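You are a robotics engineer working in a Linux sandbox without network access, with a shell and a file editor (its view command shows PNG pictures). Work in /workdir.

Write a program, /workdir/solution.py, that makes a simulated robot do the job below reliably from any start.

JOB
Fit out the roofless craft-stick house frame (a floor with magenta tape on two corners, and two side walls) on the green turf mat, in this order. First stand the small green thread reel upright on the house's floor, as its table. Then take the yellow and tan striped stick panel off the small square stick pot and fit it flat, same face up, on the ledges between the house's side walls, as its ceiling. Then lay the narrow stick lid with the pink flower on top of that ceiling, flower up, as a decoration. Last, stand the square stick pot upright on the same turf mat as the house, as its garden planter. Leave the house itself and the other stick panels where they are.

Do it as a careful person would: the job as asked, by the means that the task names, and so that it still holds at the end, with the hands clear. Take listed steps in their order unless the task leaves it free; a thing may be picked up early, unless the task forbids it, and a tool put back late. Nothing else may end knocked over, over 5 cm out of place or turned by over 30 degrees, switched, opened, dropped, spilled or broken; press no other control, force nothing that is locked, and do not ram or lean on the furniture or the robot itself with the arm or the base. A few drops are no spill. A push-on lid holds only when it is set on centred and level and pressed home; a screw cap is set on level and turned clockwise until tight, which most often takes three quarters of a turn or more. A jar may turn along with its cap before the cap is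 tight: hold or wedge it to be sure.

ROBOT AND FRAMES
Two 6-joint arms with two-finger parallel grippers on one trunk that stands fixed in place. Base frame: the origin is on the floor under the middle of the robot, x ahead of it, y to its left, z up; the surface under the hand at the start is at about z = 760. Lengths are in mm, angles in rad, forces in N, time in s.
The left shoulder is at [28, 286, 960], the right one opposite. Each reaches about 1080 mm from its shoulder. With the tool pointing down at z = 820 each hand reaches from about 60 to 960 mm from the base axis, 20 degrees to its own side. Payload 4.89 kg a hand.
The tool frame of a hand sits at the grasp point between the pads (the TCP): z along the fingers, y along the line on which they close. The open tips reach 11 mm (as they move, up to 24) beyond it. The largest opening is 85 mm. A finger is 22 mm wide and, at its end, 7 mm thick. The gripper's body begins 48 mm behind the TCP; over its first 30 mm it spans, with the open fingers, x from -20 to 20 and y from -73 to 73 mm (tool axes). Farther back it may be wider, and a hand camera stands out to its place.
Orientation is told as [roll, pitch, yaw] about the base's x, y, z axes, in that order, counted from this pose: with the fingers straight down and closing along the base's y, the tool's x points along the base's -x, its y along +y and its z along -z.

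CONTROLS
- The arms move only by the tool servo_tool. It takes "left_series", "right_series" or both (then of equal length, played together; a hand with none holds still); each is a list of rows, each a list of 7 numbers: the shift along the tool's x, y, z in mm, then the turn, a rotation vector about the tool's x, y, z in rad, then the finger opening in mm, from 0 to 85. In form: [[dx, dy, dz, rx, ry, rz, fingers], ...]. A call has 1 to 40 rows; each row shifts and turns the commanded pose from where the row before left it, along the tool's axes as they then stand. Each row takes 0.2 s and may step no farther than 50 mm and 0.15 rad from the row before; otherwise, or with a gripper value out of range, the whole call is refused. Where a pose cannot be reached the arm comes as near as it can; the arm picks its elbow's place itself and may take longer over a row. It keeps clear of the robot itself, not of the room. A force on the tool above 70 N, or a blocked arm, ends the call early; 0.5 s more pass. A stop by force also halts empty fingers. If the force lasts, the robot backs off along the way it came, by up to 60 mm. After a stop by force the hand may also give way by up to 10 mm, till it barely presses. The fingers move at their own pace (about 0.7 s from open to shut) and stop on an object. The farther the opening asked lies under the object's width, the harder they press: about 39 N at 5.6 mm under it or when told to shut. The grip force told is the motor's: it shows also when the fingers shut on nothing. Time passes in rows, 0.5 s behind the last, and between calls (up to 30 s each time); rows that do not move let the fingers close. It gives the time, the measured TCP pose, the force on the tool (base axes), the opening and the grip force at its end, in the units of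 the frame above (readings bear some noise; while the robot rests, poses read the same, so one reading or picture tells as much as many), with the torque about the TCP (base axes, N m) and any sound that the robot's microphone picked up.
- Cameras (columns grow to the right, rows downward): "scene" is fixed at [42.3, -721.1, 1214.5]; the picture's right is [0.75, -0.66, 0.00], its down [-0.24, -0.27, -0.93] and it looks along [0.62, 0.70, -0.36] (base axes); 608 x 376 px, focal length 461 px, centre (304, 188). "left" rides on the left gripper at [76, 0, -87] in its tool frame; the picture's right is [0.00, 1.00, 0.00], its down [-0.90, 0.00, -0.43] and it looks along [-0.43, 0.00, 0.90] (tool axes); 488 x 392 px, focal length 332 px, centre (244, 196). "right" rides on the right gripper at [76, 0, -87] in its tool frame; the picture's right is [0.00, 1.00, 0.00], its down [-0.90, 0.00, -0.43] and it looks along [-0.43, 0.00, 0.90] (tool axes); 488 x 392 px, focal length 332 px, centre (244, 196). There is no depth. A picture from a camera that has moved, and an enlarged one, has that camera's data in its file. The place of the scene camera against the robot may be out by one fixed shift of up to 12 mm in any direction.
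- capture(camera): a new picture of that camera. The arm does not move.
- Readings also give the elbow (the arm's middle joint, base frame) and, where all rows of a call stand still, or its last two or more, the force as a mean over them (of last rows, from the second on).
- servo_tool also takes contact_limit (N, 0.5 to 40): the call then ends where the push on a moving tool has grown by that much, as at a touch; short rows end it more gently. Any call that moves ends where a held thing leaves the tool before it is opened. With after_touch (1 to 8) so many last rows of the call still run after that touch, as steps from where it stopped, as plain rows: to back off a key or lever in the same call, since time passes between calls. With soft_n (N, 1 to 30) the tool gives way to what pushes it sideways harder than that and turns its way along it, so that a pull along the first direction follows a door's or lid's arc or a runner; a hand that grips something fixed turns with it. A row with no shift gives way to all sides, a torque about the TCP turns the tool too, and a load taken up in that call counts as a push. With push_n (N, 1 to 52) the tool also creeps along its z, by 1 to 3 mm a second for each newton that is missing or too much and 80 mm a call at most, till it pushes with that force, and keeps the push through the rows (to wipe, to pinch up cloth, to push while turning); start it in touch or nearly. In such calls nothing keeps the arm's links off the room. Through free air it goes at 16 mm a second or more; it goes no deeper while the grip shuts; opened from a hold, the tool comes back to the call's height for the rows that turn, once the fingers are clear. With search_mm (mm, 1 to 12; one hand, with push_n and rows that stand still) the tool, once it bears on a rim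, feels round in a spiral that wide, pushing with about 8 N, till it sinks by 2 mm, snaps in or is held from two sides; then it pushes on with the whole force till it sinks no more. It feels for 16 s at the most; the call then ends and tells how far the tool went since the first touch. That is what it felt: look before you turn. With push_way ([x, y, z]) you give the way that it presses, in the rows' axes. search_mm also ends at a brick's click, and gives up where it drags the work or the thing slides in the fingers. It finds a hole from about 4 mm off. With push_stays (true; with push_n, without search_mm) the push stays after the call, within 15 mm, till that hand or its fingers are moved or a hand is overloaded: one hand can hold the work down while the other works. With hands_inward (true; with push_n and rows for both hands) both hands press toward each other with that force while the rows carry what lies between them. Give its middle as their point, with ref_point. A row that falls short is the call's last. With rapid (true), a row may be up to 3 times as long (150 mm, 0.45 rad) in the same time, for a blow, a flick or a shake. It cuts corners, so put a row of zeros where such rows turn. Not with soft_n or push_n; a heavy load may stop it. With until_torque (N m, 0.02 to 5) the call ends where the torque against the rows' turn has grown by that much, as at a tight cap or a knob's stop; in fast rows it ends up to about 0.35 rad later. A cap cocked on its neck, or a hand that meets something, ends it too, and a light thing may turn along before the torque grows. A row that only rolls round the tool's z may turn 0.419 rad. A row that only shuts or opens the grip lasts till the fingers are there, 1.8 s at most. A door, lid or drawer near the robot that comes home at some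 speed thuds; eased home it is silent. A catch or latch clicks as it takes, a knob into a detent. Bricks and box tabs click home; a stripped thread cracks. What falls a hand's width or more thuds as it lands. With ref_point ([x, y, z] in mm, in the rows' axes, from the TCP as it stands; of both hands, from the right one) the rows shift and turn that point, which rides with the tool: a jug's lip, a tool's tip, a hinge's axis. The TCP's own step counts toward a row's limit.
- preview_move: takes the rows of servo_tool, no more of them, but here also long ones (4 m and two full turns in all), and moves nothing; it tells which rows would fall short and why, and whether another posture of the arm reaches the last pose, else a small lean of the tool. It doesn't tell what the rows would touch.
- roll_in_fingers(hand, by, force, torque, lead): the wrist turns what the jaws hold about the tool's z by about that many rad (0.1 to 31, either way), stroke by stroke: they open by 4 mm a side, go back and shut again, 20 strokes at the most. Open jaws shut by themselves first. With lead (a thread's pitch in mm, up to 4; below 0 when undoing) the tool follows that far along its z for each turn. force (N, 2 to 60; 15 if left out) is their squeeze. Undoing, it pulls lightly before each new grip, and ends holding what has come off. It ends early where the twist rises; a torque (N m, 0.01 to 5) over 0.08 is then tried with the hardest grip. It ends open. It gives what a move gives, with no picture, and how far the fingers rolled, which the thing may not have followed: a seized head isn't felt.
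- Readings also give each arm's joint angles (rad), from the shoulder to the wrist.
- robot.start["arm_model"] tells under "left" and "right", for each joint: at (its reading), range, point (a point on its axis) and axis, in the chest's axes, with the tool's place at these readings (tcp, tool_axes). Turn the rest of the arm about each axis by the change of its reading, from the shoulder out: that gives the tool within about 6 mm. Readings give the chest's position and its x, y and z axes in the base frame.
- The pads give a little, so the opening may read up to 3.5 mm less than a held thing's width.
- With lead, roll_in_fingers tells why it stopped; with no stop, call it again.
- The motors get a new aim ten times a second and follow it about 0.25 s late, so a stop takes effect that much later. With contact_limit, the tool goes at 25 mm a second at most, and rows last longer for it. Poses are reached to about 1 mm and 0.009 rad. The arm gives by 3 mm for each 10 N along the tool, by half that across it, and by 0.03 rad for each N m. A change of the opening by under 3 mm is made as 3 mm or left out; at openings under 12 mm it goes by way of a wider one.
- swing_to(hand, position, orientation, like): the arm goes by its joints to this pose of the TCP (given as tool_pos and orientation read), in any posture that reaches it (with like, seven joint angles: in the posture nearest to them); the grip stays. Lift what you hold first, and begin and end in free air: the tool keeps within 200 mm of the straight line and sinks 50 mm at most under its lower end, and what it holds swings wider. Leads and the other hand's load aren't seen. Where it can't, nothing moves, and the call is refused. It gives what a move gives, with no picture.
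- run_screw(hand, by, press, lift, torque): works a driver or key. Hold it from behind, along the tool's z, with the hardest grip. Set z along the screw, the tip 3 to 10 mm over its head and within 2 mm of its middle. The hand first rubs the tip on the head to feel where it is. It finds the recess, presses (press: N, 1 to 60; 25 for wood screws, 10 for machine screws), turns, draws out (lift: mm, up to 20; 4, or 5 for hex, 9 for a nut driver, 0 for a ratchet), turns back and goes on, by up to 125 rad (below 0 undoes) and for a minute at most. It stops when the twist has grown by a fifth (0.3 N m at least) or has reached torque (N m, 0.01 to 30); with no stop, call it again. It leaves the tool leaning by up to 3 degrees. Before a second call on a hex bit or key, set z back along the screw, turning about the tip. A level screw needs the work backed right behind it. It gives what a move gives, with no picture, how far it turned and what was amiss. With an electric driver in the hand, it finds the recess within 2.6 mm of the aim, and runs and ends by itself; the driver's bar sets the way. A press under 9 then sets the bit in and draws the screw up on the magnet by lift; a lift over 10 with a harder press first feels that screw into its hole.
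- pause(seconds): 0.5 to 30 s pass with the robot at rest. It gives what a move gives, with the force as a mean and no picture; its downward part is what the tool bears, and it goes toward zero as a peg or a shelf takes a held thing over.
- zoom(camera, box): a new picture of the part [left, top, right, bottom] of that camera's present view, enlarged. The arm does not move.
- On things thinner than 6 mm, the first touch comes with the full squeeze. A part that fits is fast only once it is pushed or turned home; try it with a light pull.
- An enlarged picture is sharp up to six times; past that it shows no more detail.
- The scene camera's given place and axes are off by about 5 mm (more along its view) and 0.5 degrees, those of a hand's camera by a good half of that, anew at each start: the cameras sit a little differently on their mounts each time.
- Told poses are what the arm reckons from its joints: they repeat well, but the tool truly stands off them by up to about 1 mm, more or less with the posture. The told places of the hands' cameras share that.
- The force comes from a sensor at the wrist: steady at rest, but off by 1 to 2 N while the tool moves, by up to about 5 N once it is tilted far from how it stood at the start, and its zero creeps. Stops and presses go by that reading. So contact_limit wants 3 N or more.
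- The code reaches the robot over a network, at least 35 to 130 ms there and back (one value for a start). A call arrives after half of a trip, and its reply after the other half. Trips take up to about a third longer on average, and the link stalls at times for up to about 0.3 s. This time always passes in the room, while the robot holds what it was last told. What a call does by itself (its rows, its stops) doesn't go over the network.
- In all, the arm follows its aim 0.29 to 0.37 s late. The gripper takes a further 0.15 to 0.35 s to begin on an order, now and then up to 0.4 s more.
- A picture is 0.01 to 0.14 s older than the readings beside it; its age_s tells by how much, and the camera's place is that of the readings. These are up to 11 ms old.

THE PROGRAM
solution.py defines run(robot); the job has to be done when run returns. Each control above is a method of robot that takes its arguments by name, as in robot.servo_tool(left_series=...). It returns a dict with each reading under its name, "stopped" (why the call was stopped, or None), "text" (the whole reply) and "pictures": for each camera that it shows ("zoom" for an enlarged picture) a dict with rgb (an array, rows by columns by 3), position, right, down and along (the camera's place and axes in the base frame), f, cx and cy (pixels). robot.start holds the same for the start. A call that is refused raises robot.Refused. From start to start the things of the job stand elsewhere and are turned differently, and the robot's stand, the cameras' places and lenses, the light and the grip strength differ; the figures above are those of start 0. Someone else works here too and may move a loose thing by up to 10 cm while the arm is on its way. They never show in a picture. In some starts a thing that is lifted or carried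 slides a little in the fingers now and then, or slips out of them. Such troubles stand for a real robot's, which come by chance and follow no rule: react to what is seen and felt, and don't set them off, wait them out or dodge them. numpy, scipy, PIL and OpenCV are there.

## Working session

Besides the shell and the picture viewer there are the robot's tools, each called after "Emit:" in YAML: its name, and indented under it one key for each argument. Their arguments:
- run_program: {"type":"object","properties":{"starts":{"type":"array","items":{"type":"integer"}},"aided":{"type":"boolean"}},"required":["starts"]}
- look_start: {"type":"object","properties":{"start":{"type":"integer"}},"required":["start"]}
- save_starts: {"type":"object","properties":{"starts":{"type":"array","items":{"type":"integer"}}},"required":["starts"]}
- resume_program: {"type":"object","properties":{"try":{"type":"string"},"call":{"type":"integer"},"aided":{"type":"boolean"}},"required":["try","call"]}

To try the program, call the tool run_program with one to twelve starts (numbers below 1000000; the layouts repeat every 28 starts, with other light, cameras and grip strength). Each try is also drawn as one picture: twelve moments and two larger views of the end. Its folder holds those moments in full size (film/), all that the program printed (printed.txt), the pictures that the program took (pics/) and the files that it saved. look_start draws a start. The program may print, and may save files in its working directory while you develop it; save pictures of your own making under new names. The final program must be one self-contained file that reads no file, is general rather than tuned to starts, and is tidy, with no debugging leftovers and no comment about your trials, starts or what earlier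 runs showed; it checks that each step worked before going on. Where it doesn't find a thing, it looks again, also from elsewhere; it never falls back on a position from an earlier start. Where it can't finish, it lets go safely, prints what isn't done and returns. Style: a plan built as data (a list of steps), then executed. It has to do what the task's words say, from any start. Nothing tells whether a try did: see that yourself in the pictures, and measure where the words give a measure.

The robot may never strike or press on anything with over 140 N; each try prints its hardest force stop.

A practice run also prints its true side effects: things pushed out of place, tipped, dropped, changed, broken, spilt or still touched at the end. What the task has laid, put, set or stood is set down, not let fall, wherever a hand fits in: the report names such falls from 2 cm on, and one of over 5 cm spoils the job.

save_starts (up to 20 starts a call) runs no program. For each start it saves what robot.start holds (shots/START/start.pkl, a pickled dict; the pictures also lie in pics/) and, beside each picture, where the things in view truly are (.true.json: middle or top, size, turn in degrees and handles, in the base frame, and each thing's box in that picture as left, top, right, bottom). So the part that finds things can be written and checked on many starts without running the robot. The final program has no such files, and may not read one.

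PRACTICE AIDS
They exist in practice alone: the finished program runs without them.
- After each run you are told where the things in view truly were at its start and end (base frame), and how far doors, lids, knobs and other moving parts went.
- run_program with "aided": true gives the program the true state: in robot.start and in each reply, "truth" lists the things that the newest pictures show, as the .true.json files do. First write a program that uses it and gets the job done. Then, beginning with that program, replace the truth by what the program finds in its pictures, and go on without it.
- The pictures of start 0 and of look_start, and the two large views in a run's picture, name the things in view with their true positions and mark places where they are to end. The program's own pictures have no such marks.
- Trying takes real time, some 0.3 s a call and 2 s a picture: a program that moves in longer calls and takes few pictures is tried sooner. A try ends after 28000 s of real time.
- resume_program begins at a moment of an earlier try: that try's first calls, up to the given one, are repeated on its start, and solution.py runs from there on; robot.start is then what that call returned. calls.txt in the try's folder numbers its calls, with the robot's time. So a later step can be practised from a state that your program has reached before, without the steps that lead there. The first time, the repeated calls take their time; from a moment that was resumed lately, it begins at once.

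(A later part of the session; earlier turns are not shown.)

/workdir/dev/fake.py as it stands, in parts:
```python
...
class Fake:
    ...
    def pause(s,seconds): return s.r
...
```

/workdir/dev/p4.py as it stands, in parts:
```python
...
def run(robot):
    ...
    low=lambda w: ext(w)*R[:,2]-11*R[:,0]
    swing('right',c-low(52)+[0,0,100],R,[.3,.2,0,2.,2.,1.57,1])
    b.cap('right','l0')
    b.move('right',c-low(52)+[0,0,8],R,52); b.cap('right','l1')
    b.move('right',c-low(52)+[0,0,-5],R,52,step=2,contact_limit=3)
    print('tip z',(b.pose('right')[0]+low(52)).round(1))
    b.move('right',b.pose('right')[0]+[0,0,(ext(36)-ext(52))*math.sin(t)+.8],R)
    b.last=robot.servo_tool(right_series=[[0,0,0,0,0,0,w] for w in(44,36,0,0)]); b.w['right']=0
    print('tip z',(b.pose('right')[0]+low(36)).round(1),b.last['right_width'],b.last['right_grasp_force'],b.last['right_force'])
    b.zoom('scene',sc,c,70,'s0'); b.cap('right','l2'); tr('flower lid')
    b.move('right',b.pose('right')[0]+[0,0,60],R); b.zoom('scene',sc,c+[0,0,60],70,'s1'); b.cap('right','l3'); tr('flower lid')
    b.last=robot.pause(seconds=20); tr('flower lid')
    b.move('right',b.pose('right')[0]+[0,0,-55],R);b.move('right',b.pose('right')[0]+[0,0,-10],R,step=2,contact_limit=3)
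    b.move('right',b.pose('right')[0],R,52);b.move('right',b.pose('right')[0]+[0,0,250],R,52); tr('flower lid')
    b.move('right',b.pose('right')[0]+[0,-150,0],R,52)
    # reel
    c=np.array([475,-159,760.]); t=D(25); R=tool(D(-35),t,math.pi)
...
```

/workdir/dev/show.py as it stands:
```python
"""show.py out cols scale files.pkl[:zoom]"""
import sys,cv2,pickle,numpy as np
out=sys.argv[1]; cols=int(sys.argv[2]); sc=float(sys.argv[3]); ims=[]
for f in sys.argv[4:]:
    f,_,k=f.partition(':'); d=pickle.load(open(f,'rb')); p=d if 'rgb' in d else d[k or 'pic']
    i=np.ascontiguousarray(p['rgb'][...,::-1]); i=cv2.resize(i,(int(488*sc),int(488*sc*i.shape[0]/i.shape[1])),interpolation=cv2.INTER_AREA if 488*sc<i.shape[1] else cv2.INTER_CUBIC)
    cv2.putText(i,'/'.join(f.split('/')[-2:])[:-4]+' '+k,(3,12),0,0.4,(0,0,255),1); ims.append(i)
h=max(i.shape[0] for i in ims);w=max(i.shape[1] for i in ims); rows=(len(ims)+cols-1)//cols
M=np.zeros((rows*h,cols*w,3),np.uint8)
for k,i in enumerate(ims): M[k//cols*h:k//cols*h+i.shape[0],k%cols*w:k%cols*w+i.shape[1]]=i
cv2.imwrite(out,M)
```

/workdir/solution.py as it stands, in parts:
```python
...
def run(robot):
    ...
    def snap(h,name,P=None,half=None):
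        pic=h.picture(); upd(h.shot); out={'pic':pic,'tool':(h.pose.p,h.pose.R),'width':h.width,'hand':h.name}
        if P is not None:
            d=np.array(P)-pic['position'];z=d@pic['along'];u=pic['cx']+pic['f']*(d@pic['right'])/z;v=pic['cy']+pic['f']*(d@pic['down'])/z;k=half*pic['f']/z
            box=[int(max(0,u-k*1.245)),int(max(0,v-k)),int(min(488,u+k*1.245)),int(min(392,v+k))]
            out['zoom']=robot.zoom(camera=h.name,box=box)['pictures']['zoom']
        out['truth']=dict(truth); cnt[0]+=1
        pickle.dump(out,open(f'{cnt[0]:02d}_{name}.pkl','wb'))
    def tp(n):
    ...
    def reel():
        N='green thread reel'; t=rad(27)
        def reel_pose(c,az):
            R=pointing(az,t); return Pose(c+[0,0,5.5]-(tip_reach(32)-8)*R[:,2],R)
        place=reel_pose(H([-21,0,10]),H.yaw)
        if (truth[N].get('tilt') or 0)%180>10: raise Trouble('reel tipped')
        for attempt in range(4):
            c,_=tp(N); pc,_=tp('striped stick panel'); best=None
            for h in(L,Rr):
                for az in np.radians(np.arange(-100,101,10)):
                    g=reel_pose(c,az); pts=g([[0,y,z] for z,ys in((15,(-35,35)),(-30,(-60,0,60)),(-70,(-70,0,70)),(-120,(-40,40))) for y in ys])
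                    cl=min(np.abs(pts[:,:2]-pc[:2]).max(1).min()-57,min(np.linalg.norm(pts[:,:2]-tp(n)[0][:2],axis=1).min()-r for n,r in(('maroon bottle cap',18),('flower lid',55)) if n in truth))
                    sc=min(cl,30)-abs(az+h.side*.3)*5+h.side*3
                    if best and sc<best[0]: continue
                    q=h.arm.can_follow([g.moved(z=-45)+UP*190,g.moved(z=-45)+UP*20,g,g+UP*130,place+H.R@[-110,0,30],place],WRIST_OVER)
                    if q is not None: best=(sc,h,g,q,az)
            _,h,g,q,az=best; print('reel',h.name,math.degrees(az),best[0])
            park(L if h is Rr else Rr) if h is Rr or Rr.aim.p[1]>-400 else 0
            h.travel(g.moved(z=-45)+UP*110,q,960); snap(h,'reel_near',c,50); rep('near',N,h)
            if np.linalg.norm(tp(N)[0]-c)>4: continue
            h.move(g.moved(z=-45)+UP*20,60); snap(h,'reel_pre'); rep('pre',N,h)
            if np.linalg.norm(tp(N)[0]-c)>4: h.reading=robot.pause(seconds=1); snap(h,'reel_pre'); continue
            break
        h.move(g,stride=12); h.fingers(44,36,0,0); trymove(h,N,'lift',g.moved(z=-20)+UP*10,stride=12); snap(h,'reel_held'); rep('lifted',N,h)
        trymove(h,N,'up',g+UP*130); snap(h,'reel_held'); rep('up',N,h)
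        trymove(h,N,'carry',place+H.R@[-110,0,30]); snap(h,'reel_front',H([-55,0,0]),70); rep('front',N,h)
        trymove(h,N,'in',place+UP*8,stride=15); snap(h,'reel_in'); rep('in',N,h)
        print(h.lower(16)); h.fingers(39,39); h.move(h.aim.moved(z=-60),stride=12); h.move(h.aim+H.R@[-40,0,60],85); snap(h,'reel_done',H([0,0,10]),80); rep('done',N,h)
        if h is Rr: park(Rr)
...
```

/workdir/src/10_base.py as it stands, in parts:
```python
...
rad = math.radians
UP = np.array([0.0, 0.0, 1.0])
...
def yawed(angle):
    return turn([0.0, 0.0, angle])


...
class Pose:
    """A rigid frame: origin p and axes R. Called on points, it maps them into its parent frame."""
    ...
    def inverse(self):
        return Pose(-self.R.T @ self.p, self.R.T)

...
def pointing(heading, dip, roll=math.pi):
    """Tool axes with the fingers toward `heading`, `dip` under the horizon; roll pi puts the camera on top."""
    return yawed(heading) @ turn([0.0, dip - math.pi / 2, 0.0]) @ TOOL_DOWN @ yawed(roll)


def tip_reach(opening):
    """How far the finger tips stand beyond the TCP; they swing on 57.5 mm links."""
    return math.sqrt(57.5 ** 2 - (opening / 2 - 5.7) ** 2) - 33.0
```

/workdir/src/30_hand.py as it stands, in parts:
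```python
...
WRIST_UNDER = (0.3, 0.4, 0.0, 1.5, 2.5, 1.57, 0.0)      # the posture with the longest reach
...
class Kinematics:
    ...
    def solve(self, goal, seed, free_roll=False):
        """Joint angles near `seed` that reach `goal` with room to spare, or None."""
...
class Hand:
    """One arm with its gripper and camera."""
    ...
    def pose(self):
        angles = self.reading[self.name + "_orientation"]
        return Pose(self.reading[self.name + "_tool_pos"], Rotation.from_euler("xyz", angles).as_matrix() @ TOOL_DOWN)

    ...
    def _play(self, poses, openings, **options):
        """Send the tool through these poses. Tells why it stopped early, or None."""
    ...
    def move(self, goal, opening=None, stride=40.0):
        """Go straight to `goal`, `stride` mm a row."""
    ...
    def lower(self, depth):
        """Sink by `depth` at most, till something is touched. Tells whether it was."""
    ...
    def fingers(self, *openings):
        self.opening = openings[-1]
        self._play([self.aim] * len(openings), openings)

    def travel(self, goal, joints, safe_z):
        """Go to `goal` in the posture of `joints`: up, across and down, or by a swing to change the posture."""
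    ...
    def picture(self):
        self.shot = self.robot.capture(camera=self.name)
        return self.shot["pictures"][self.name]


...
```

View /workdir/view/a.png

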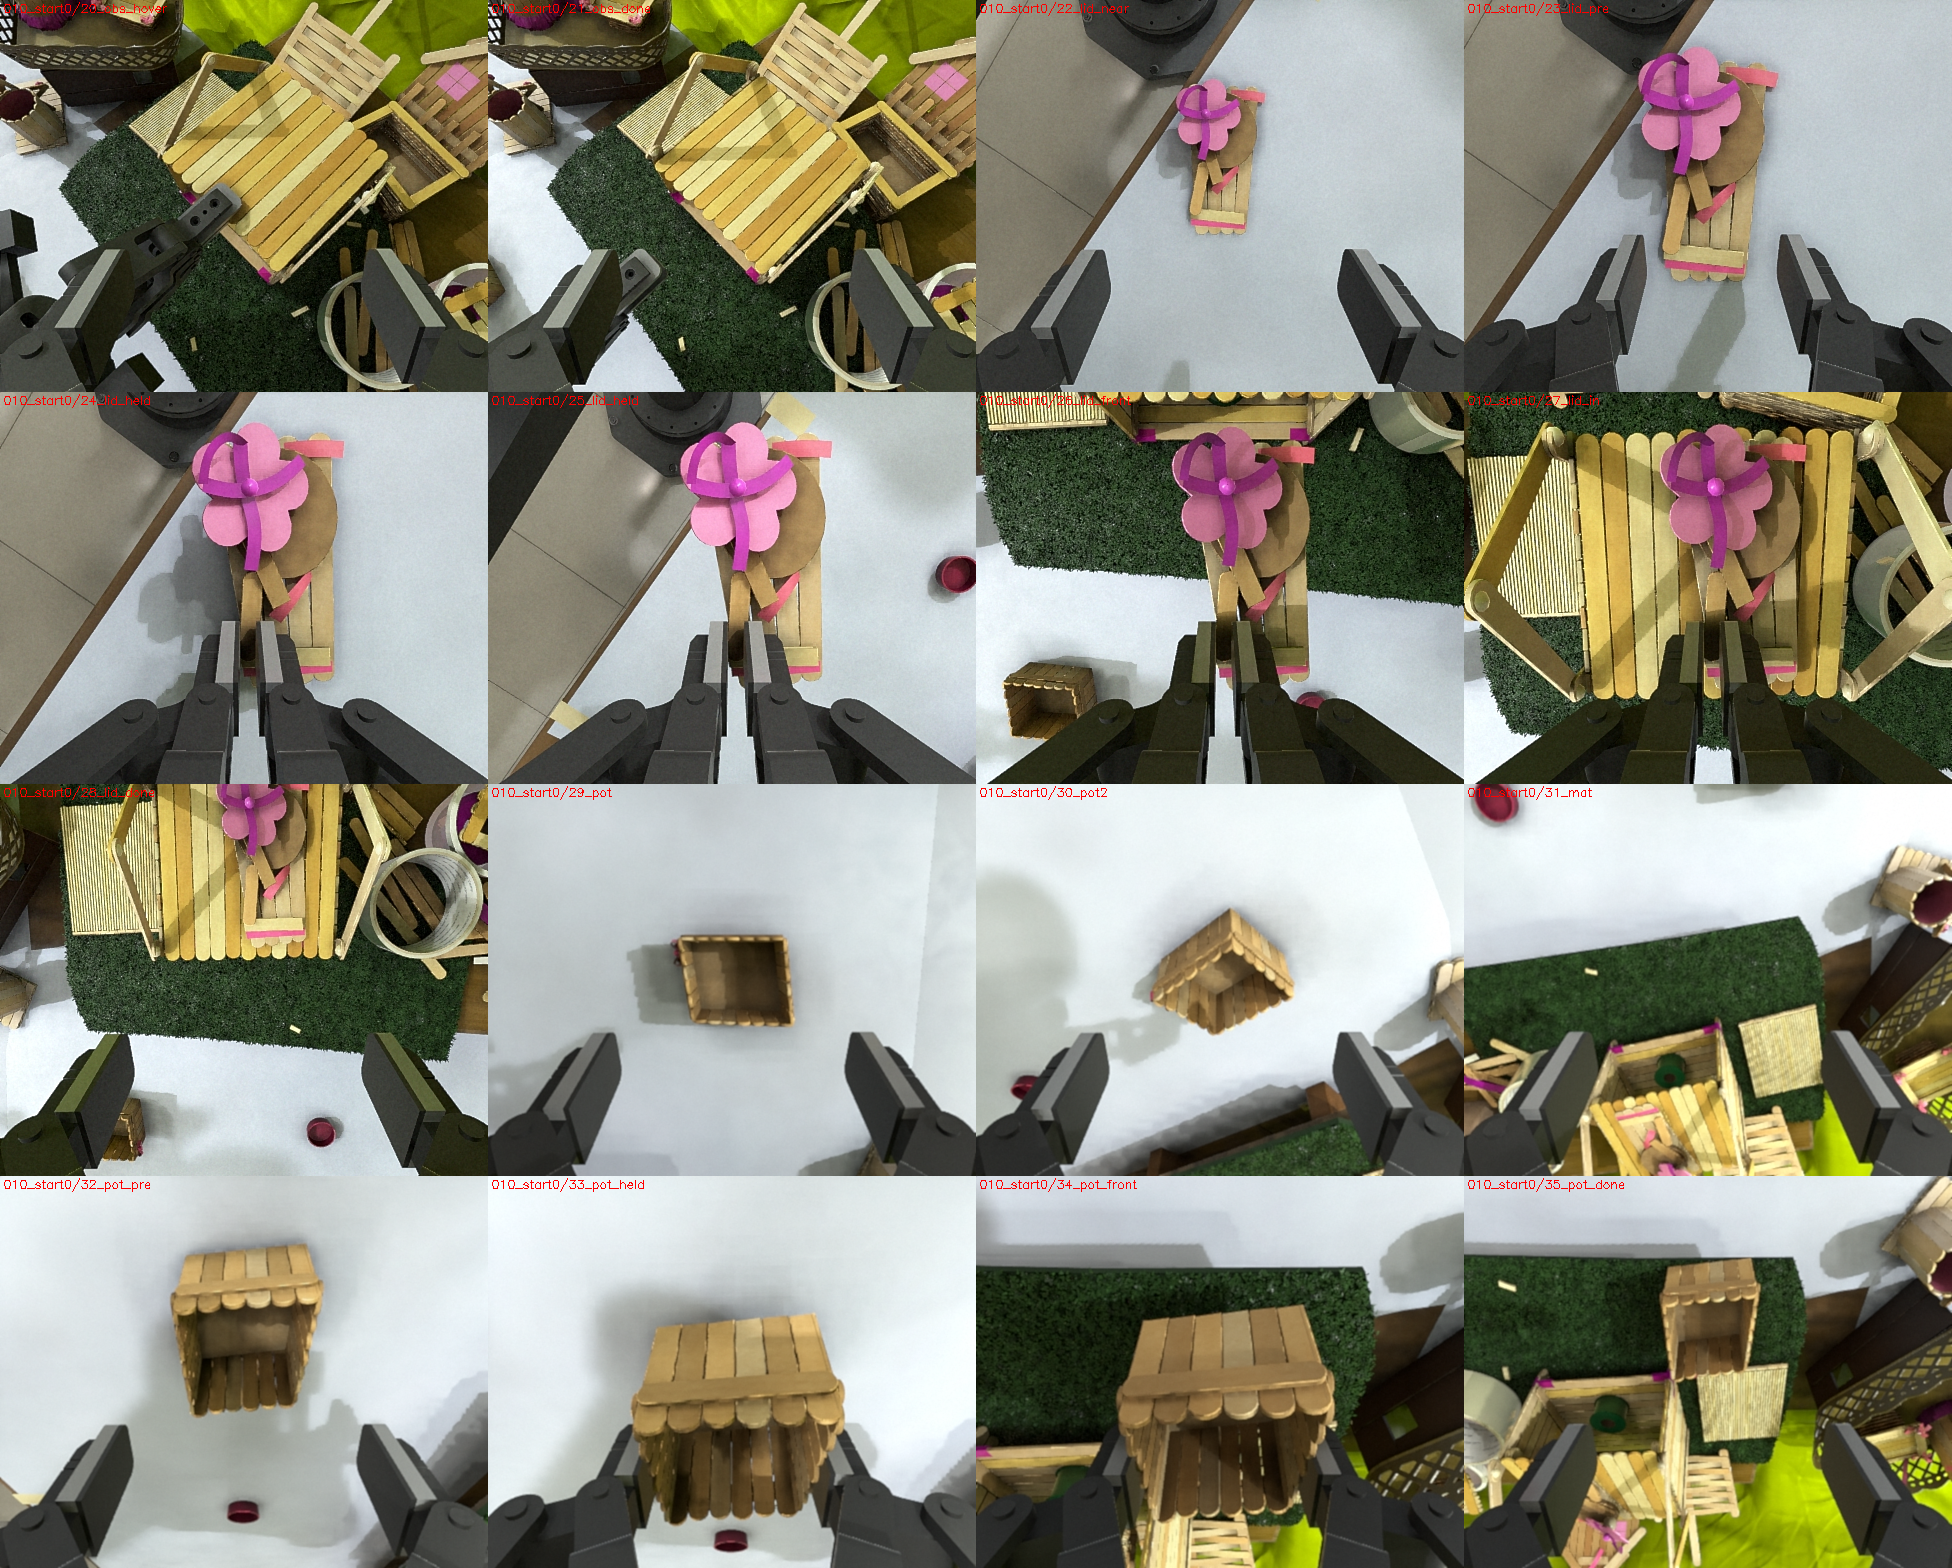

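```bash
cd /workdir && R=runs/010_start0; cut -c1-220 $R/calls.txt | sed -n 68,100p; grep -n -i "stop" $R/calls.txt | cut -c1-300; python dev/show.py view/a.png 3 1.3 $R/22*.pkl:zoom runs/009_start0/23_lid_held.pkl $R/24*.pkl; ls runs/004_start0 runs/006_start0
```

```text
68 78.1 s capture
69 78.2 s zoom
70 81.3 s servo_tool
71 82.8 s servo_tool
72 84.5 s servo_tool
73 84.5 s capture
74 84.6 s zoom
75 86.5 s servo_tool
76 87.5 s servo_tool
77 92.0 s servo_tool
78 93.5 s servo_tool
79 97.2 s servo_tool
80 98.7 s servo_tool
81 98.9 s capture
82 98.9 s zoom
83 100.6 s servo_tool
84 100.7 s capture
85 101.8 s servo_tool
86 103.4 s servo_tool
87 104.2 s servo_tool
88 106.1 s servo_tool
89 107.4 s servo_tool
90 107.4 s capture
91 109.1 s servo_tool
92 109.2 s capture
93 116.3 s servo_tool
94 116.3 s capture
95 118.8 s servo_tool
96 118.9 s capture
97 120.8 s servo_tool
98 122.5 s servo_tool
99 123.8 s servo_tool
100 125.5 s servo_tool
runs/004_start0:
calls.txt
film
film.png
h0.pkl
h0.png
h0.pose
h0_z0.pkl
h0_z0.png
h0_z1.pkl
h0_z1.png
h0_z2.pkl
h0_z2.png
h0_z3.pkl
h0_z3.png
h0_z4.pkl
h0_z4.png
h1.pkl
h1.png
h1.pose
h1_z0.pkl
h1_z0.png
h1_z1.pkl
h1_z1.png
h1_z2.pkl
h1_z2.png
h1_z3.pkl
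h1_z3.png
h1_z4.pkl
h1_z4.png
h2.pkl
h2.png
h2.pose
h2_z0.pkl
h2_z0.png
h2_z1.pkl
h2_z1.png
h2_z2.pkl
h2_z2.png
h2_z3.pkl
h2_z3.png
h2_z4.pkl
h2_z4.png
h3.pkl
h3.png
h3.pose
h3_z0.pkl
h3_z0.png
h3_z1.pkl
h3_z1.png
h3_z2.pkl
h3_z2.png
h3_z3.pkl
h3_z3.png
h3_z4.pkl
h3_z4.png
h4.pkl
h4.png
h4.pose
h4_z0.pkl
h4_z0.png
h4_z1.pkl
h4_z1.png
h4_z2.pkl
h4_z2.png
h4_z3.pkl
h4_z3.png
h4_z4.pkl
h4_z4.png
h5.pkl
h5.png
h5.pose
h5_z0.pkl
h5_z0.png
h5_z1.pkl
h5_z1.png
h5_z2.pkl
h5_z2.png
h5_z3.pkl
h5_z3.png
h5_z4.pkl
h5_z4.png
l0.pkl
l0.png
l0.pose
l0_z0.pkl
l0_z0.png
l1.pkl
l1.png
l1.pose
l1_z0.pkl
l1_z0.png
l2.pkl
l2.png
l2.pose
l2_z0.pkl
l2_z0.png
p0.pkl
p0.png
p0.pose
p0_z0.pkl
p0_z0.png
p1.pkl
p1.png
p1.pose
p1_z0.pkl
p1_z0.png
p2.pkl
p2.png
p2.pose
p2_z0.pkl
p2_z0.png
p3.pkl
p3.png
p3.pose
p3_z0.pkl
p3_z0.png
pics
printed.txt
solution.py

runs/006_start0:
calls.txt
film
film.png
l0.pkl
l0.png
l1.pkl
l1.png
l2.pkl
l2.png
l3.pkl
l3.png
pics
printed.txt
r0.pkl
r0.png
r1.pkl
r1.png
r2.pkl
r2.png
r3.pkl
r3.png
r4.pkl
r4.png
r5.pkl
r5.png
s0.pkl
s0.png
s1.pkl
s1.png
s2.pkl
s2.png
s3.pkl
s3.png
solution.pyTraceback (most recent call last):
  File "/workdir/dev/show.py", line 5, in <module>
    f,_,k=f.partition(':'); d=pickle.load(open(f,'rb')); p=d if 'rgb' in d else d[k or 'pic']
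                                          ~~~~^^^^^^^^
FileNotFoundError: [Errno 2] No such file or directory: 'runs/010_start0/22*.pkl'
```

View /workdir/view/a.png

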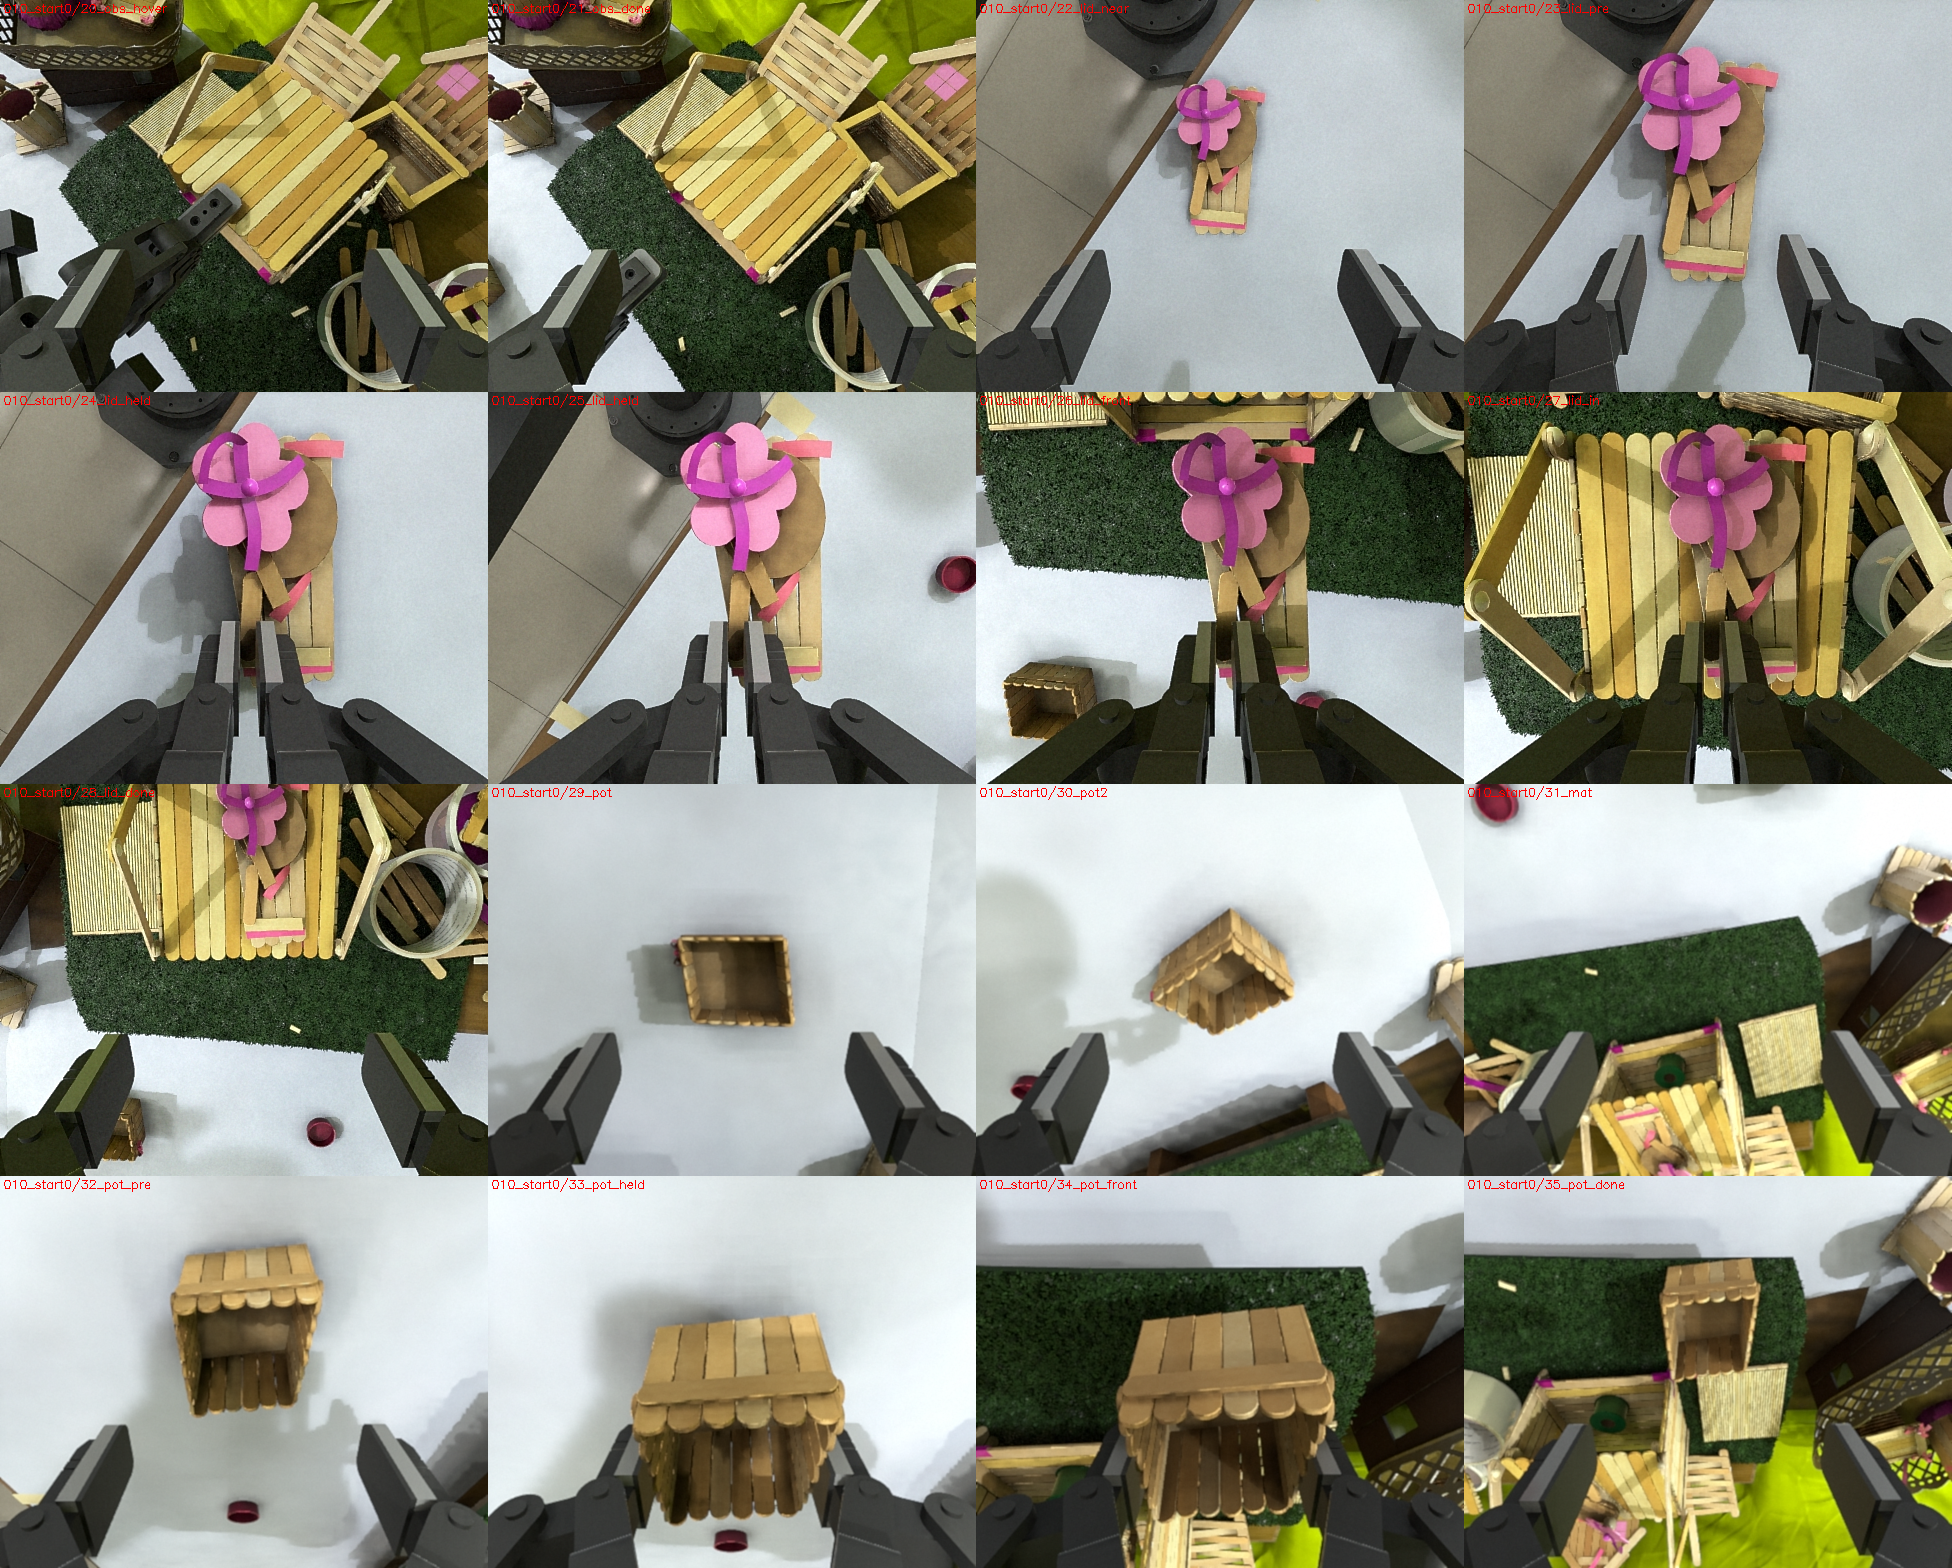

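```bash
cd /workdir && R=runs/004_start0; python dev/show.py view/a.png 2 1.7 $R/l0_z0.pkl $R/l1_z0.pkl $R/l2_z0.pkl runs/010_start0/22_lid_near.pkl:zoom
cat > dev/quiet.py <<'EOF'

_run0=run
class _Spy:
    def __init__(s,r): s.r=r; s.start=r.start; s.Refused=r.Refused; s.n=0
    def __getattr__(s,k):
        def f(**a):
            o=getattr(s.r,k)(**a); s.n+=1
            if o.get('stopped') or 'sound' in o.get('text','').lower() or 'heard' in o.get('text','').lower():
                h='left' if 'left_series' in a else 'right'
                print('   call',s.n,k,o.get('time_s'),'STOP',(o.get('stopped') or '')[:130],o.get(h+'_tool_pos'),o.get(h+'_force'),o.get(h+'_width'),[l for l in o['text'].split('\n') if 'sound' in l.lower() or 'heard' in l.lower()])
            return o
        return f
def run(robot):
    import sys,traceback
    old=sys.stdout; sys.stdout=open('log.txt','w')
    try: _run0(_Spy(robot))
    except Exception as e:
        traceback.print_exc(file=sys.stdout); print('EXC',repr(e)[:150],file=old)
    finally: sys.stdout.close(); sys.stdout=old
EOF
```

```text
(no output)
```

View /workdir/view/a.png

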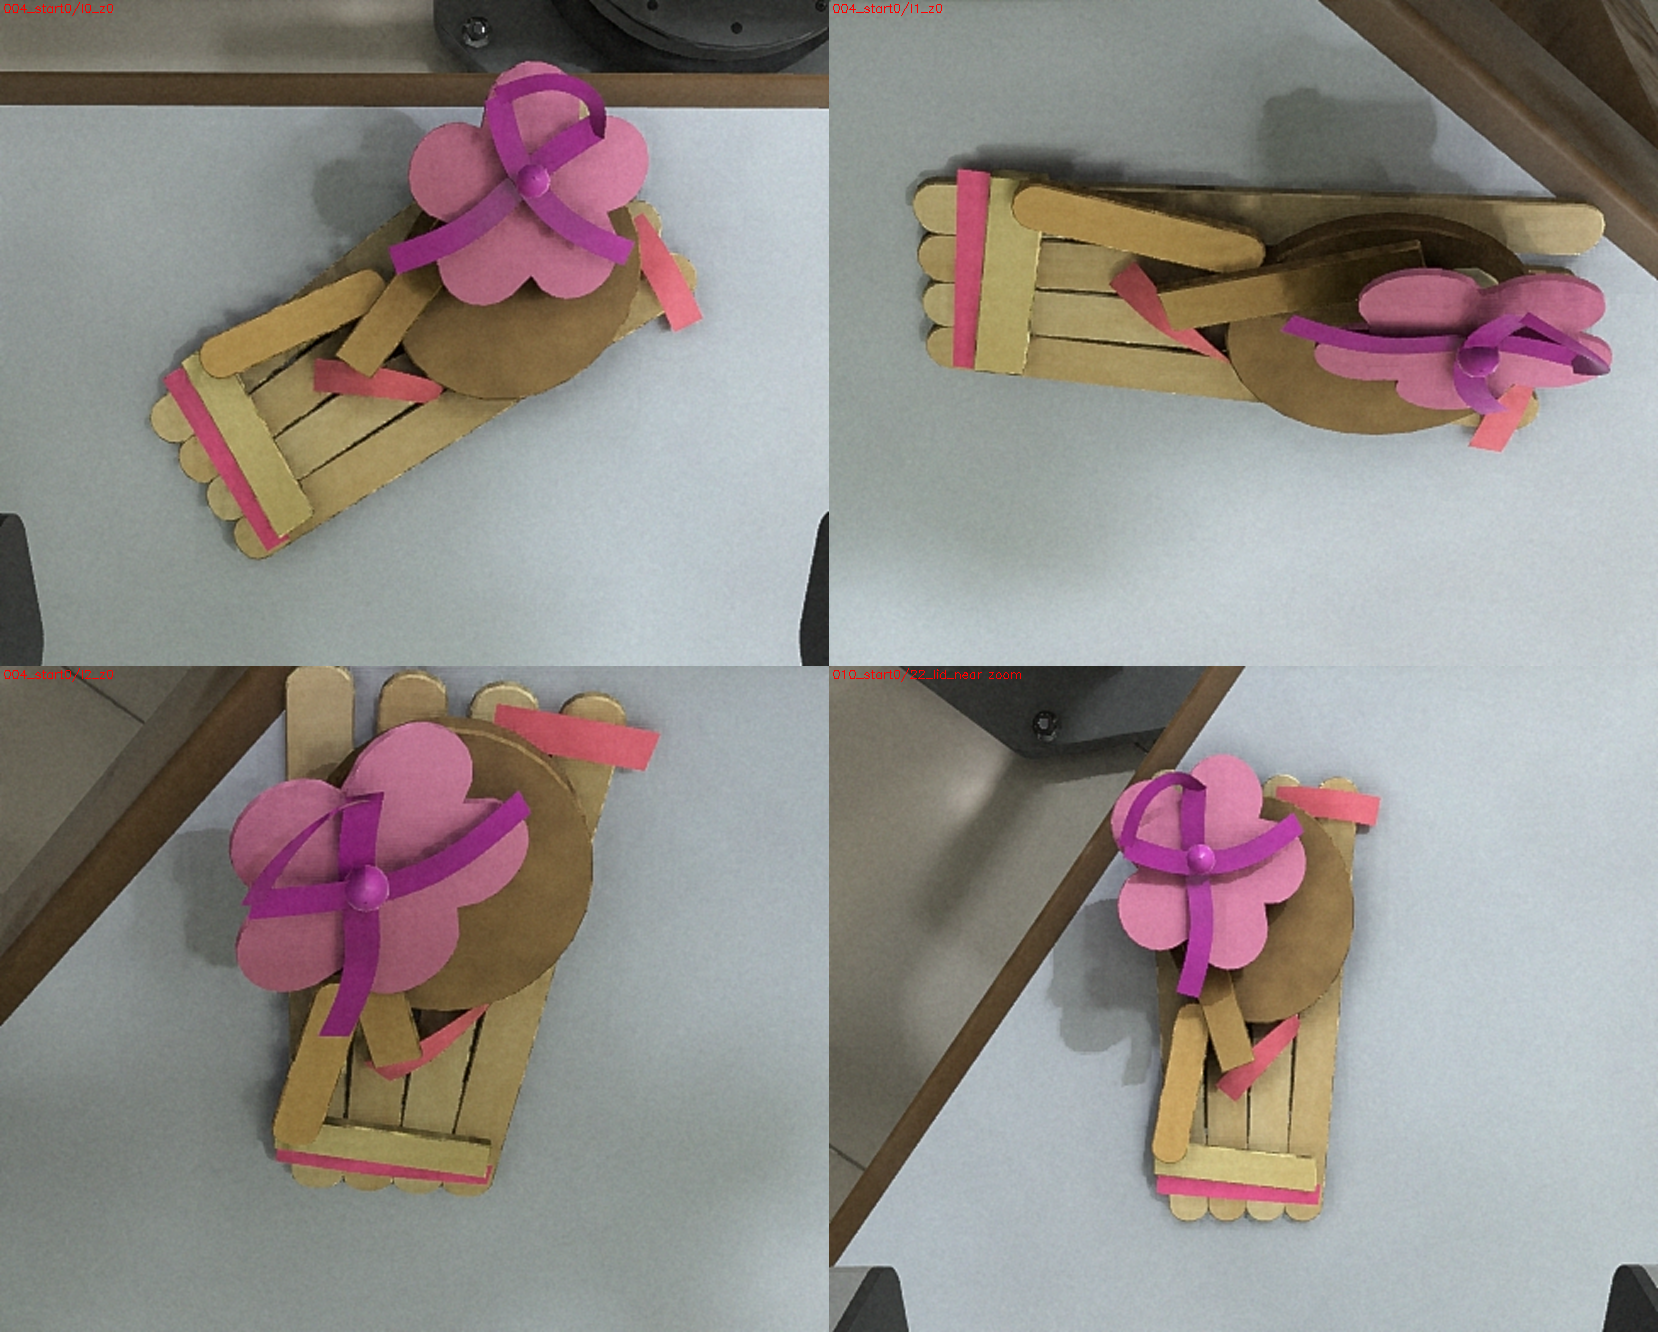

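```bash
cd /workdir && cat > dev/e1.py <<'EOF'
import pickle
def run(robot):
    h=Hand(robot,'right'); truth={}; N='flower lid'; cnt=[0]
    def upd(r):
        for o in r.get('truth',[]): truth[o['name']]=o
    upd(robot.start)
    def snap(name):
        pic=h.picture(); upd(h.shot); cnt[0]+=1
        pickle.dump({'pic':pic,'tool':(h.pose.p,h.pose.R),'width':h.width,'hand':h.name,'truth':dict(truth)},open(f'{cnt[0]:02d}_{name}.pkl','wb'))
    def tp():
        upd(h.reading); o=truth[N]; return Pose(np.array(o['centre'],float)-[0,0,13],yawed(rad(o['yaw'])))
    def rep(tag):
        upd(h.reading); o=truth[N]; print(f"{h.reading['time_s']:6.1f} {tag:10s}",o['centre'],o['yaw'],o.get('tilt'),'in tool',h.pose.inverse()(o['centre']).round(1),'w',h.width,'F',h.reading['right_force'],'z',h.pose.p[2],'g',h.reading['right_grasp_force'])
    for kind,x,dip in(('base',-38,75),('base',-10,75),('flower',30,75),('base',-10,60),('base',-25,88),('flower',30,60)):
        print(kind,x,dip)
        for k in range(3):
            P=tp(); R=pointing(P.yaw-rad(4.6),rad(dip))
            if kind=='base': g=Pose(P([x,1-x*.08,0])-tip_reach(56)*R[:,2]+11*R[:,0],R)
            else: g=Pose(P([30,7,19])-(tip_reach(42)-6)*R[:,2],R)
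            q=h.arm.solve(g+UP*60,WRIST_UNDER,True); h.opening=56 if kind=='base' else 60
            h.travel(g+UP*30,q,0 if cnt[0] else 950); snap('pre'); h.reading=robot.pause(seconds=1)
            if np.linalg.norm(tp().p-P.p)<3: break
        try:
            if kind=='base':
                h.move(g+UP*5,stride=12); h.lower(12); rep('touch')
                ws=[52,49,46,43,40,37,34,0,0]
                h._play([h.aim]*len(ws),ws,push_n=4,push_way=list(h.aim.R.T@-UP)); h.opening=0; h.aim=Pose(h.pose.p,g.R); rep('closed')
            else:
                h.move(g,stride=12); h.fingers(50,44,0,0); rep('closed')
            g=h.aim
            h.move(g+UP*15,stride=8); snap('held'); rep('lifted')
            for k in range(2):
                h.move(Pose(g.p+[60,-20,20],yawed(.8)@g.R),stride=50); h.move(g+[20,0,15],stride=50); rep('shaken')
            h.move(g+[20,0,5]); h.lower(10); rep('down')
        except Trouble as e: print('TROUBLE',e)
        h.move(h.aim+UP*.5); h.fingers(56,56); h.move(h.aim+UP*40); snap('done'); rep('free')
EOF
cat src/10_base.py src/30_hand.py dev/e1.py dev/quiet.py > solution.py
```

```text
(no output)
```

Emit:
run_program:
  starts: [0]
  aided: true

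```text
start 0: the program ran to its end; ended at 126 s after 91 calls; force stops 2, the hardest at 70 N; side effects: none; picture: runs/011_start0/film.png
truly, at the start (base frame, mm): green thread reel middle [475.0, -159.0, 770.0], turned 108.0 degrees; house frame floor top [845.0, -12.0, 857.0], turned -86.0 degrees; striped stick panel middle [552.0, 130.0, 807.0], turned -90.0 degrees; house frame ledges top [845.0, -12.0, 928.0], turned -86.0 degrees; flower lid middle [361.0, -237.0, 773.0], turned 131.0 degrees; top of the striped panel top [552.0, 130.0, 809.0], turned -90.0 degrees; square stick pot middle [551.0, 130.0, 783.0], turned -90.0 degrees; green turf mat middle [828.0, -37.0, 833.0], turned -90.0 degrees; roof panel middle [922.0, -241.0, 895.0], turned -109.0 degrees; white tape liner middle [735.0, -343.0, 832.0], its own corners [[741.0, -319.0, 831.0], [699.0, -392.0, 829.0], [718.0, -377.0, 831.0], [777.0, -305.0, 837.0]], 100% lying open; white tape liner middle [787.0, -268.0, 838.0], its own corners [[787.0, -234.0, 837.0], [770.0, -296.0, 836.0], [792.0, -279.0, 838.0], [793.0, -232.0, 838.0]], 100% lying open; white tape liner middle [771.0, -309.0, 834.0], its own corners [[741.0, -272.0, 834.0], [791.0, -351.0, 830.0], [801.0, -346.0, 833.0], [764.0, -284.0, 839.0]], 100% lying open; craft stick middle [805.0, -252.0, 840.0], turned -168.0 degrees; craft stick middle [802.0, -241.0, 838.0], turned -81.0 degrees; craft stick middle [795.0, -291.0, 831.0], turned -40.0 degrees; craft stick middle [818.0, -263.0, 838.0], turned -137.0 degrees
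truly, at the end (base frame, mm): green thread reel middle [475.0, -159.0, 770.0], turned 108.0 degrees; house frame floor top [845.0, -12.0, 857.0], turned -86.0 degrees; striped stick panel middle [552.0, 130.0, 807.0], turned -90.0 degrees; house frame ledges top [845.0, -12.0, 928.0], turned -86.0 degrees; flower lid middle [402.0, -269.0, 773.0], turned 152.0 degrees; top of the striped panel top [552.0, 130.0, 809.0], turned -90.0 degrees; square stick pot middle [551.0, 130.0, 783.0], turned -90.0 degrees; green turf mat middle [828.0, -37.0, 833.0], turned -90.0 degrees; roof panel middle [922.0, -241.0, 895.0], turned -109.0 degrees; maroon bottle cap middle [550.0, -130.0, 766.0], turned -90.0 degrees; white tape liner middle [735.0, -343.0, 832.0], its own corners [[741.0, -319.0, 831.0], [699.0, -392.0, 829.0], [718.0, -377.0, 831.0], [777.0, -305.0, 837.0]], 100% lying open; white tape liner middle [771.0, -309.0, 834.0], its own corners [[741.0, -272.0, 834.0], [791.0, -351.0, 830.0], [801.0, -346.0, 833.0], [764.0, -284.0, 839.0]], 100% lying open; white tape liner middle [787.0, -268.0, 838.0], its own corners [[787.0, -234.0, 837.0], [770.0, -296.0, 836.0], [792.0, -279.0, 838.0], [793.0, -232.0, 838.0]], 100% lying open; craft stick middle [795.0, -291.0, 831.0], turned -40.0 degrees; white tape liner middle [788.0, -344.0, 831.0], its own corners [[784.0, -336.0, 831.0], [766.0, -362.0, 831.0], [815.0, -342.0, 832.0], [816.0, -332.0, 830.0]], 100% lying open; craft stick middle [802.0, -241.0, 838.0], turned -81.0 degrees
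```

```bash
cd /workdir && R=$(ls -d runs/* | tail -1); cat $R/log.txt | cut -c1-260; python dev/show.py view/a.png 3 1 $R/*held.pkl
```

```text
base -38 75
   call 6 servo_tool 8.8 STOP stopped in row 6 (right hand): the force on the tool changed by as much as was asked; the commanded pose now lies on the row's lin [379.7, -263.9, 782.4] [-0.3, -0.8, 1.4] 56.4 []
   8.8 touch      [361.0, -237.0, 773.0] 131.0 0 in tool [29.2  0.9 17.6] w 56.4 F [-0.3, -0.8, 1.4] z 782.4 g 0.5
  13.4 closed     [362.0, -236.0, 773.0] 133.0 0 in tool [29.3  3.  20.2] w 40.8 F [0.9, 1.7, 2.0] z 785.1 g 36.2
  14.5 lifted     [362.0, -236.0, 787.0] 133.0 0 in tool [29.2  2.4 20. ] w 40.8 F [-0.3, 1.2, 0.1] z 798.9 g 36.4
  18.7 shaken     [382.0, -236.0, 788.0] 133.0 0 in tool [29.2  3.3 19.3] w 40.8 F [0.0, 0.7, 0.2] z 799.2 g 36.0
  22.9 shaken     [382.0, -236.0, 788.0] 133.0 0 in tool [29.6  3.2 19.9] w 40.8 F [-0.5, 0.4, 0.2] z 799.6 g 36.7
   call 15 servo_tool 25.5 STOP stopped in row 6 (right hand): the force on the tool changed by as much as was asked; the commanded pose now lies on the row's lin [399.3, -264.6, 784.9] [0.2, 0.4, 1.6] 40.8 []
  25.5 down       [382.0, -236.0, 773.0] 133.0 0 in tool [29.1  3.2 20. ] w 40.8 F [0.2, 0.4, 1.6] z 784.9 g 36.2
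  28.9 free       [382.0, -236.0, 773.0] 133.0 0 in tool [19.   3.4 59.4] w 55.9 F [0.1, 0.6, -0.2] z 825.6 g 0.1
base -10 75
   call 24 servo_tool 34.4 STOP stopped in row 6 (right hand): the force on the tool changed by as much as was asked; the commanded pose now lies on the row's lin [384.1, -240.4, 782.2] [-0.2, 0.8, 1.6] 55.9 []
  34.4 touch      [382.0, -236.0, 773.0] 133.0 0 in tool [ 2.2  1.1 10.1] w 55.9 F [-0.2, 0.8, 1.6] z 782.2 g 0.1
  37.7 closed     [383.0, -235.0, 773.0] 134.0 0 in tool [ 2.3  1.8 12.8] w 40.8 F [-0.4, 1.8, 4.1] z 784.8 g 35.8
  38.8 lifted     [382.0, -235.0, 787.0] 134.0 0 in tool [ 2.5  1.4 13.3] w 40.8 F [-0.3, 1.0, 0.5] z 799.2 g 35.4
  43.0 shaken     [402.0, -235.0, 787.0] 134.0 0 in tool [ 2.6  1.5 13.5] w 40.8 F [-0.4, 0.8, 0.9] z 799.4 g 35.3
  47.1 shaken     [402.0, -235.0, 788.0] 134.0 1 in tool [ 2.9  1.5 12.7] w 40.8 F [-0.2, 1.1, 0.4] z 799.5 g 35.6
   call 33 servo_tool 49.6 STOP stopped in row 5 (right hand): the force on the tool changed by as much as was asked; the commanded pose now lies on the row's lin [404.6, -240.6, 785.2] [0.3, 1.0, 1.7] 40.0 []
  49.6 down       [399.0, -232.0, 773.0] 134.0 0 in tool [ 6.7  0.9 14.4] w 40.0 F [0.3, 1.0, 1.7] z 785.2 g 33.1
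  53.1 free       [399.0, -232.0, 773.0] 134.0 0 in tool [-3.7  0.9 53.4] w 56.8 F [-0.4, 0.6, 0.1] z 825.5 g 0.0
flower 30 75
  60.2 closed     [402.0, -230.0, 776.0] 133.0 11 in tool [-31.4  11.9  21.5] w 20.7 F [-8.8, -2.6, 29.0] z 804.6 g 38.9
   call 43 servo_tool 61.3 STOP stopped in row 2 (right hand): the force on the tool passed its limit at 70 N (the readings are from after the stop); the commande [380.8, -216.9, 816.4] [2.3, 2.9, 15.2] 8.8 []
TROUBLE the right hand did not get where it was sent (stopped in row 2 (right hand): the force on the tool passed its limit at 70 N (the readings are from after the stop); the commanded pose is now the measured one)
  65.2 free       [376.0, -249.0, 773.0] 130.0 0 in tool [-41.4 -24.7  69.5] w 56.4 F [-0.2, 0.6, 0.3] z 851.4 g 0.1
base -10 60
   call 52 servo_tool 70.7 STOP stopped in row 4 (right hand): the force on the tool changed by as much as was asked; the commanded pose now lies on the row's lin [379.2, -259.2, 783.4] [-0.4, -0.2, 1.5] 56.4 []
  70.7 touch      [376.0, -249.0, 773.0] 130.0 0 in tool [ 3.6  3.5 14. ] w 56.4 F [-0.4, -0.2, 1.5] z 783.4 g 0.3
  73.8 closed     [375.0, -249.0, 773.0] 130.0 0 in tool [ 3.3  2.  16.4] w 40.8 F [1.2, 0.6, 4.4] z 785.6 g 37.5
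  74.9 lifted     [374.0, -249.0, 787.0] 130.0 0 in tool [ 3.7  1.4 16.3] w 40.8 F [0.2, 0.9, 0.7] z 799.3 g 36.6
  79.1 shaken     [395.0, -249.0, 788.0] 130.0 0 in tool [ 3.4  1.6 16.1] w 40.8 F [0.0, 0.4, 1.1] z 800.2 g 37.0
  83.3 shaken     [394.0, -249.0, 788.0] 130.0 0 in tool [ 3.6  1.  16.4] w 40.8 F [-0.3, 0.2, 0.9] z 800.4 g 37.1
   call 61 servo_tool 85.9 STOP stopped in row 6 (right hand): the force on the tool changed by as much as was asked; the commanded pose now lies on the row's lin [399.9, -258.9, 785.5] [-0.5, 0.2, 2.9] 40.8 []
  85.9 down       [395.0, -249.0, 773.0] 130.0 0 in tool [ 3.2  1.9 16.3] w 40.8 F [-0.5, 0.2, 2.9] z 785.5 g 37.0
  89.4 free       [395.0, -249.0, 773.0] 130.0 0 in tool [-17.5   2.   51.1] w 55.9 F [-0.3, 0.6, 0.7] z 826.1 g 0.1
base -25 88
   call 70 servo_tool 95.5 STOP stopped in row 6 (right hand): the force on the tool changed by as much as was asked; the commanded pose now lies on the row's lin [403.1, -261.9, 780.5] [0.5, 1.0, 0.6] 56.4 []
  95.5 touch      [395.0, -249.0, 773.0] 130.0 0 in tool [15.   0.9  8. ] w 56.4 F [0.5, 1.0, 0.6] z 780.5 g 0.7
  99.2 closed     [399.0, -244.0, 773.0] 144.0 0 in tool [16.6  7.2 14.3] w 19.2 F [0.1, 0.4, 6.5] z 786.7 g 38.3
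 100.3 lifted     [398.0, -244.0, 786.0] 143.0 0 in tool [16.8  6.6 14.7] w 19.2 F [-0.1, 1.3, -0.4] z 800.1 g 37.7
 104.5 shaken     [418.0, -245.0, 787.0] 143.0 0 in tool [16.2  6.2 14.5] w 19.2 F [0.4, 0.5, -0.5] z 801.0 g 38.1
   call 77 servo_tool 108.7 STOP stopped in row 7 (right hand): the held thing left the tool; the commanded pose is now the measured one [423.0, -262.4, 801.1] [1.1, 0.2, -0.4] 7.7 []
TROUBLE the right hand did not get where it was sent (stopped in row 7 (right hand): the held thing left the tool; the commanded pose is now the measured one)
 112.3 free       [423.0, -250.0, 773.0] 154.0 0 in tool [ 7.6  7.2 68.8] w 56.4 F [0.4, 0.9, -0.4] z 841.5 g 0.0
flower 30 60
 120.0 closed     [421.0, -252.0, 776.0] 150.0 9 in tool [-26.9   5.9   6.4] w 30.8 F [0.1, 0.5, 7.9] z 795.0 g 38.6
   call 87 servo_tool 121.1 STOP stopped in row 2 (right hand): the force on the tool passed its limit at 70 N (the readings are from after the stop); the commande [403.2, -246.7, 813.8] [-0.7, 6.6, 22.3] 10.0 []
TROUBLE the right hand did not get where it was sent (stopped in row 2 (right hand): the force on the tool passed its limit at 70 N (the readings are from after the stop); the commanded pose is now the measured one)
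 125.5 free       [402.0, -269.0, 773.0] 152.0 0 in tool [-48.6 -24.9  66.6] w 55.9 F [-0.2, 0.3, 1.6] z 856.1 g 0.1
```

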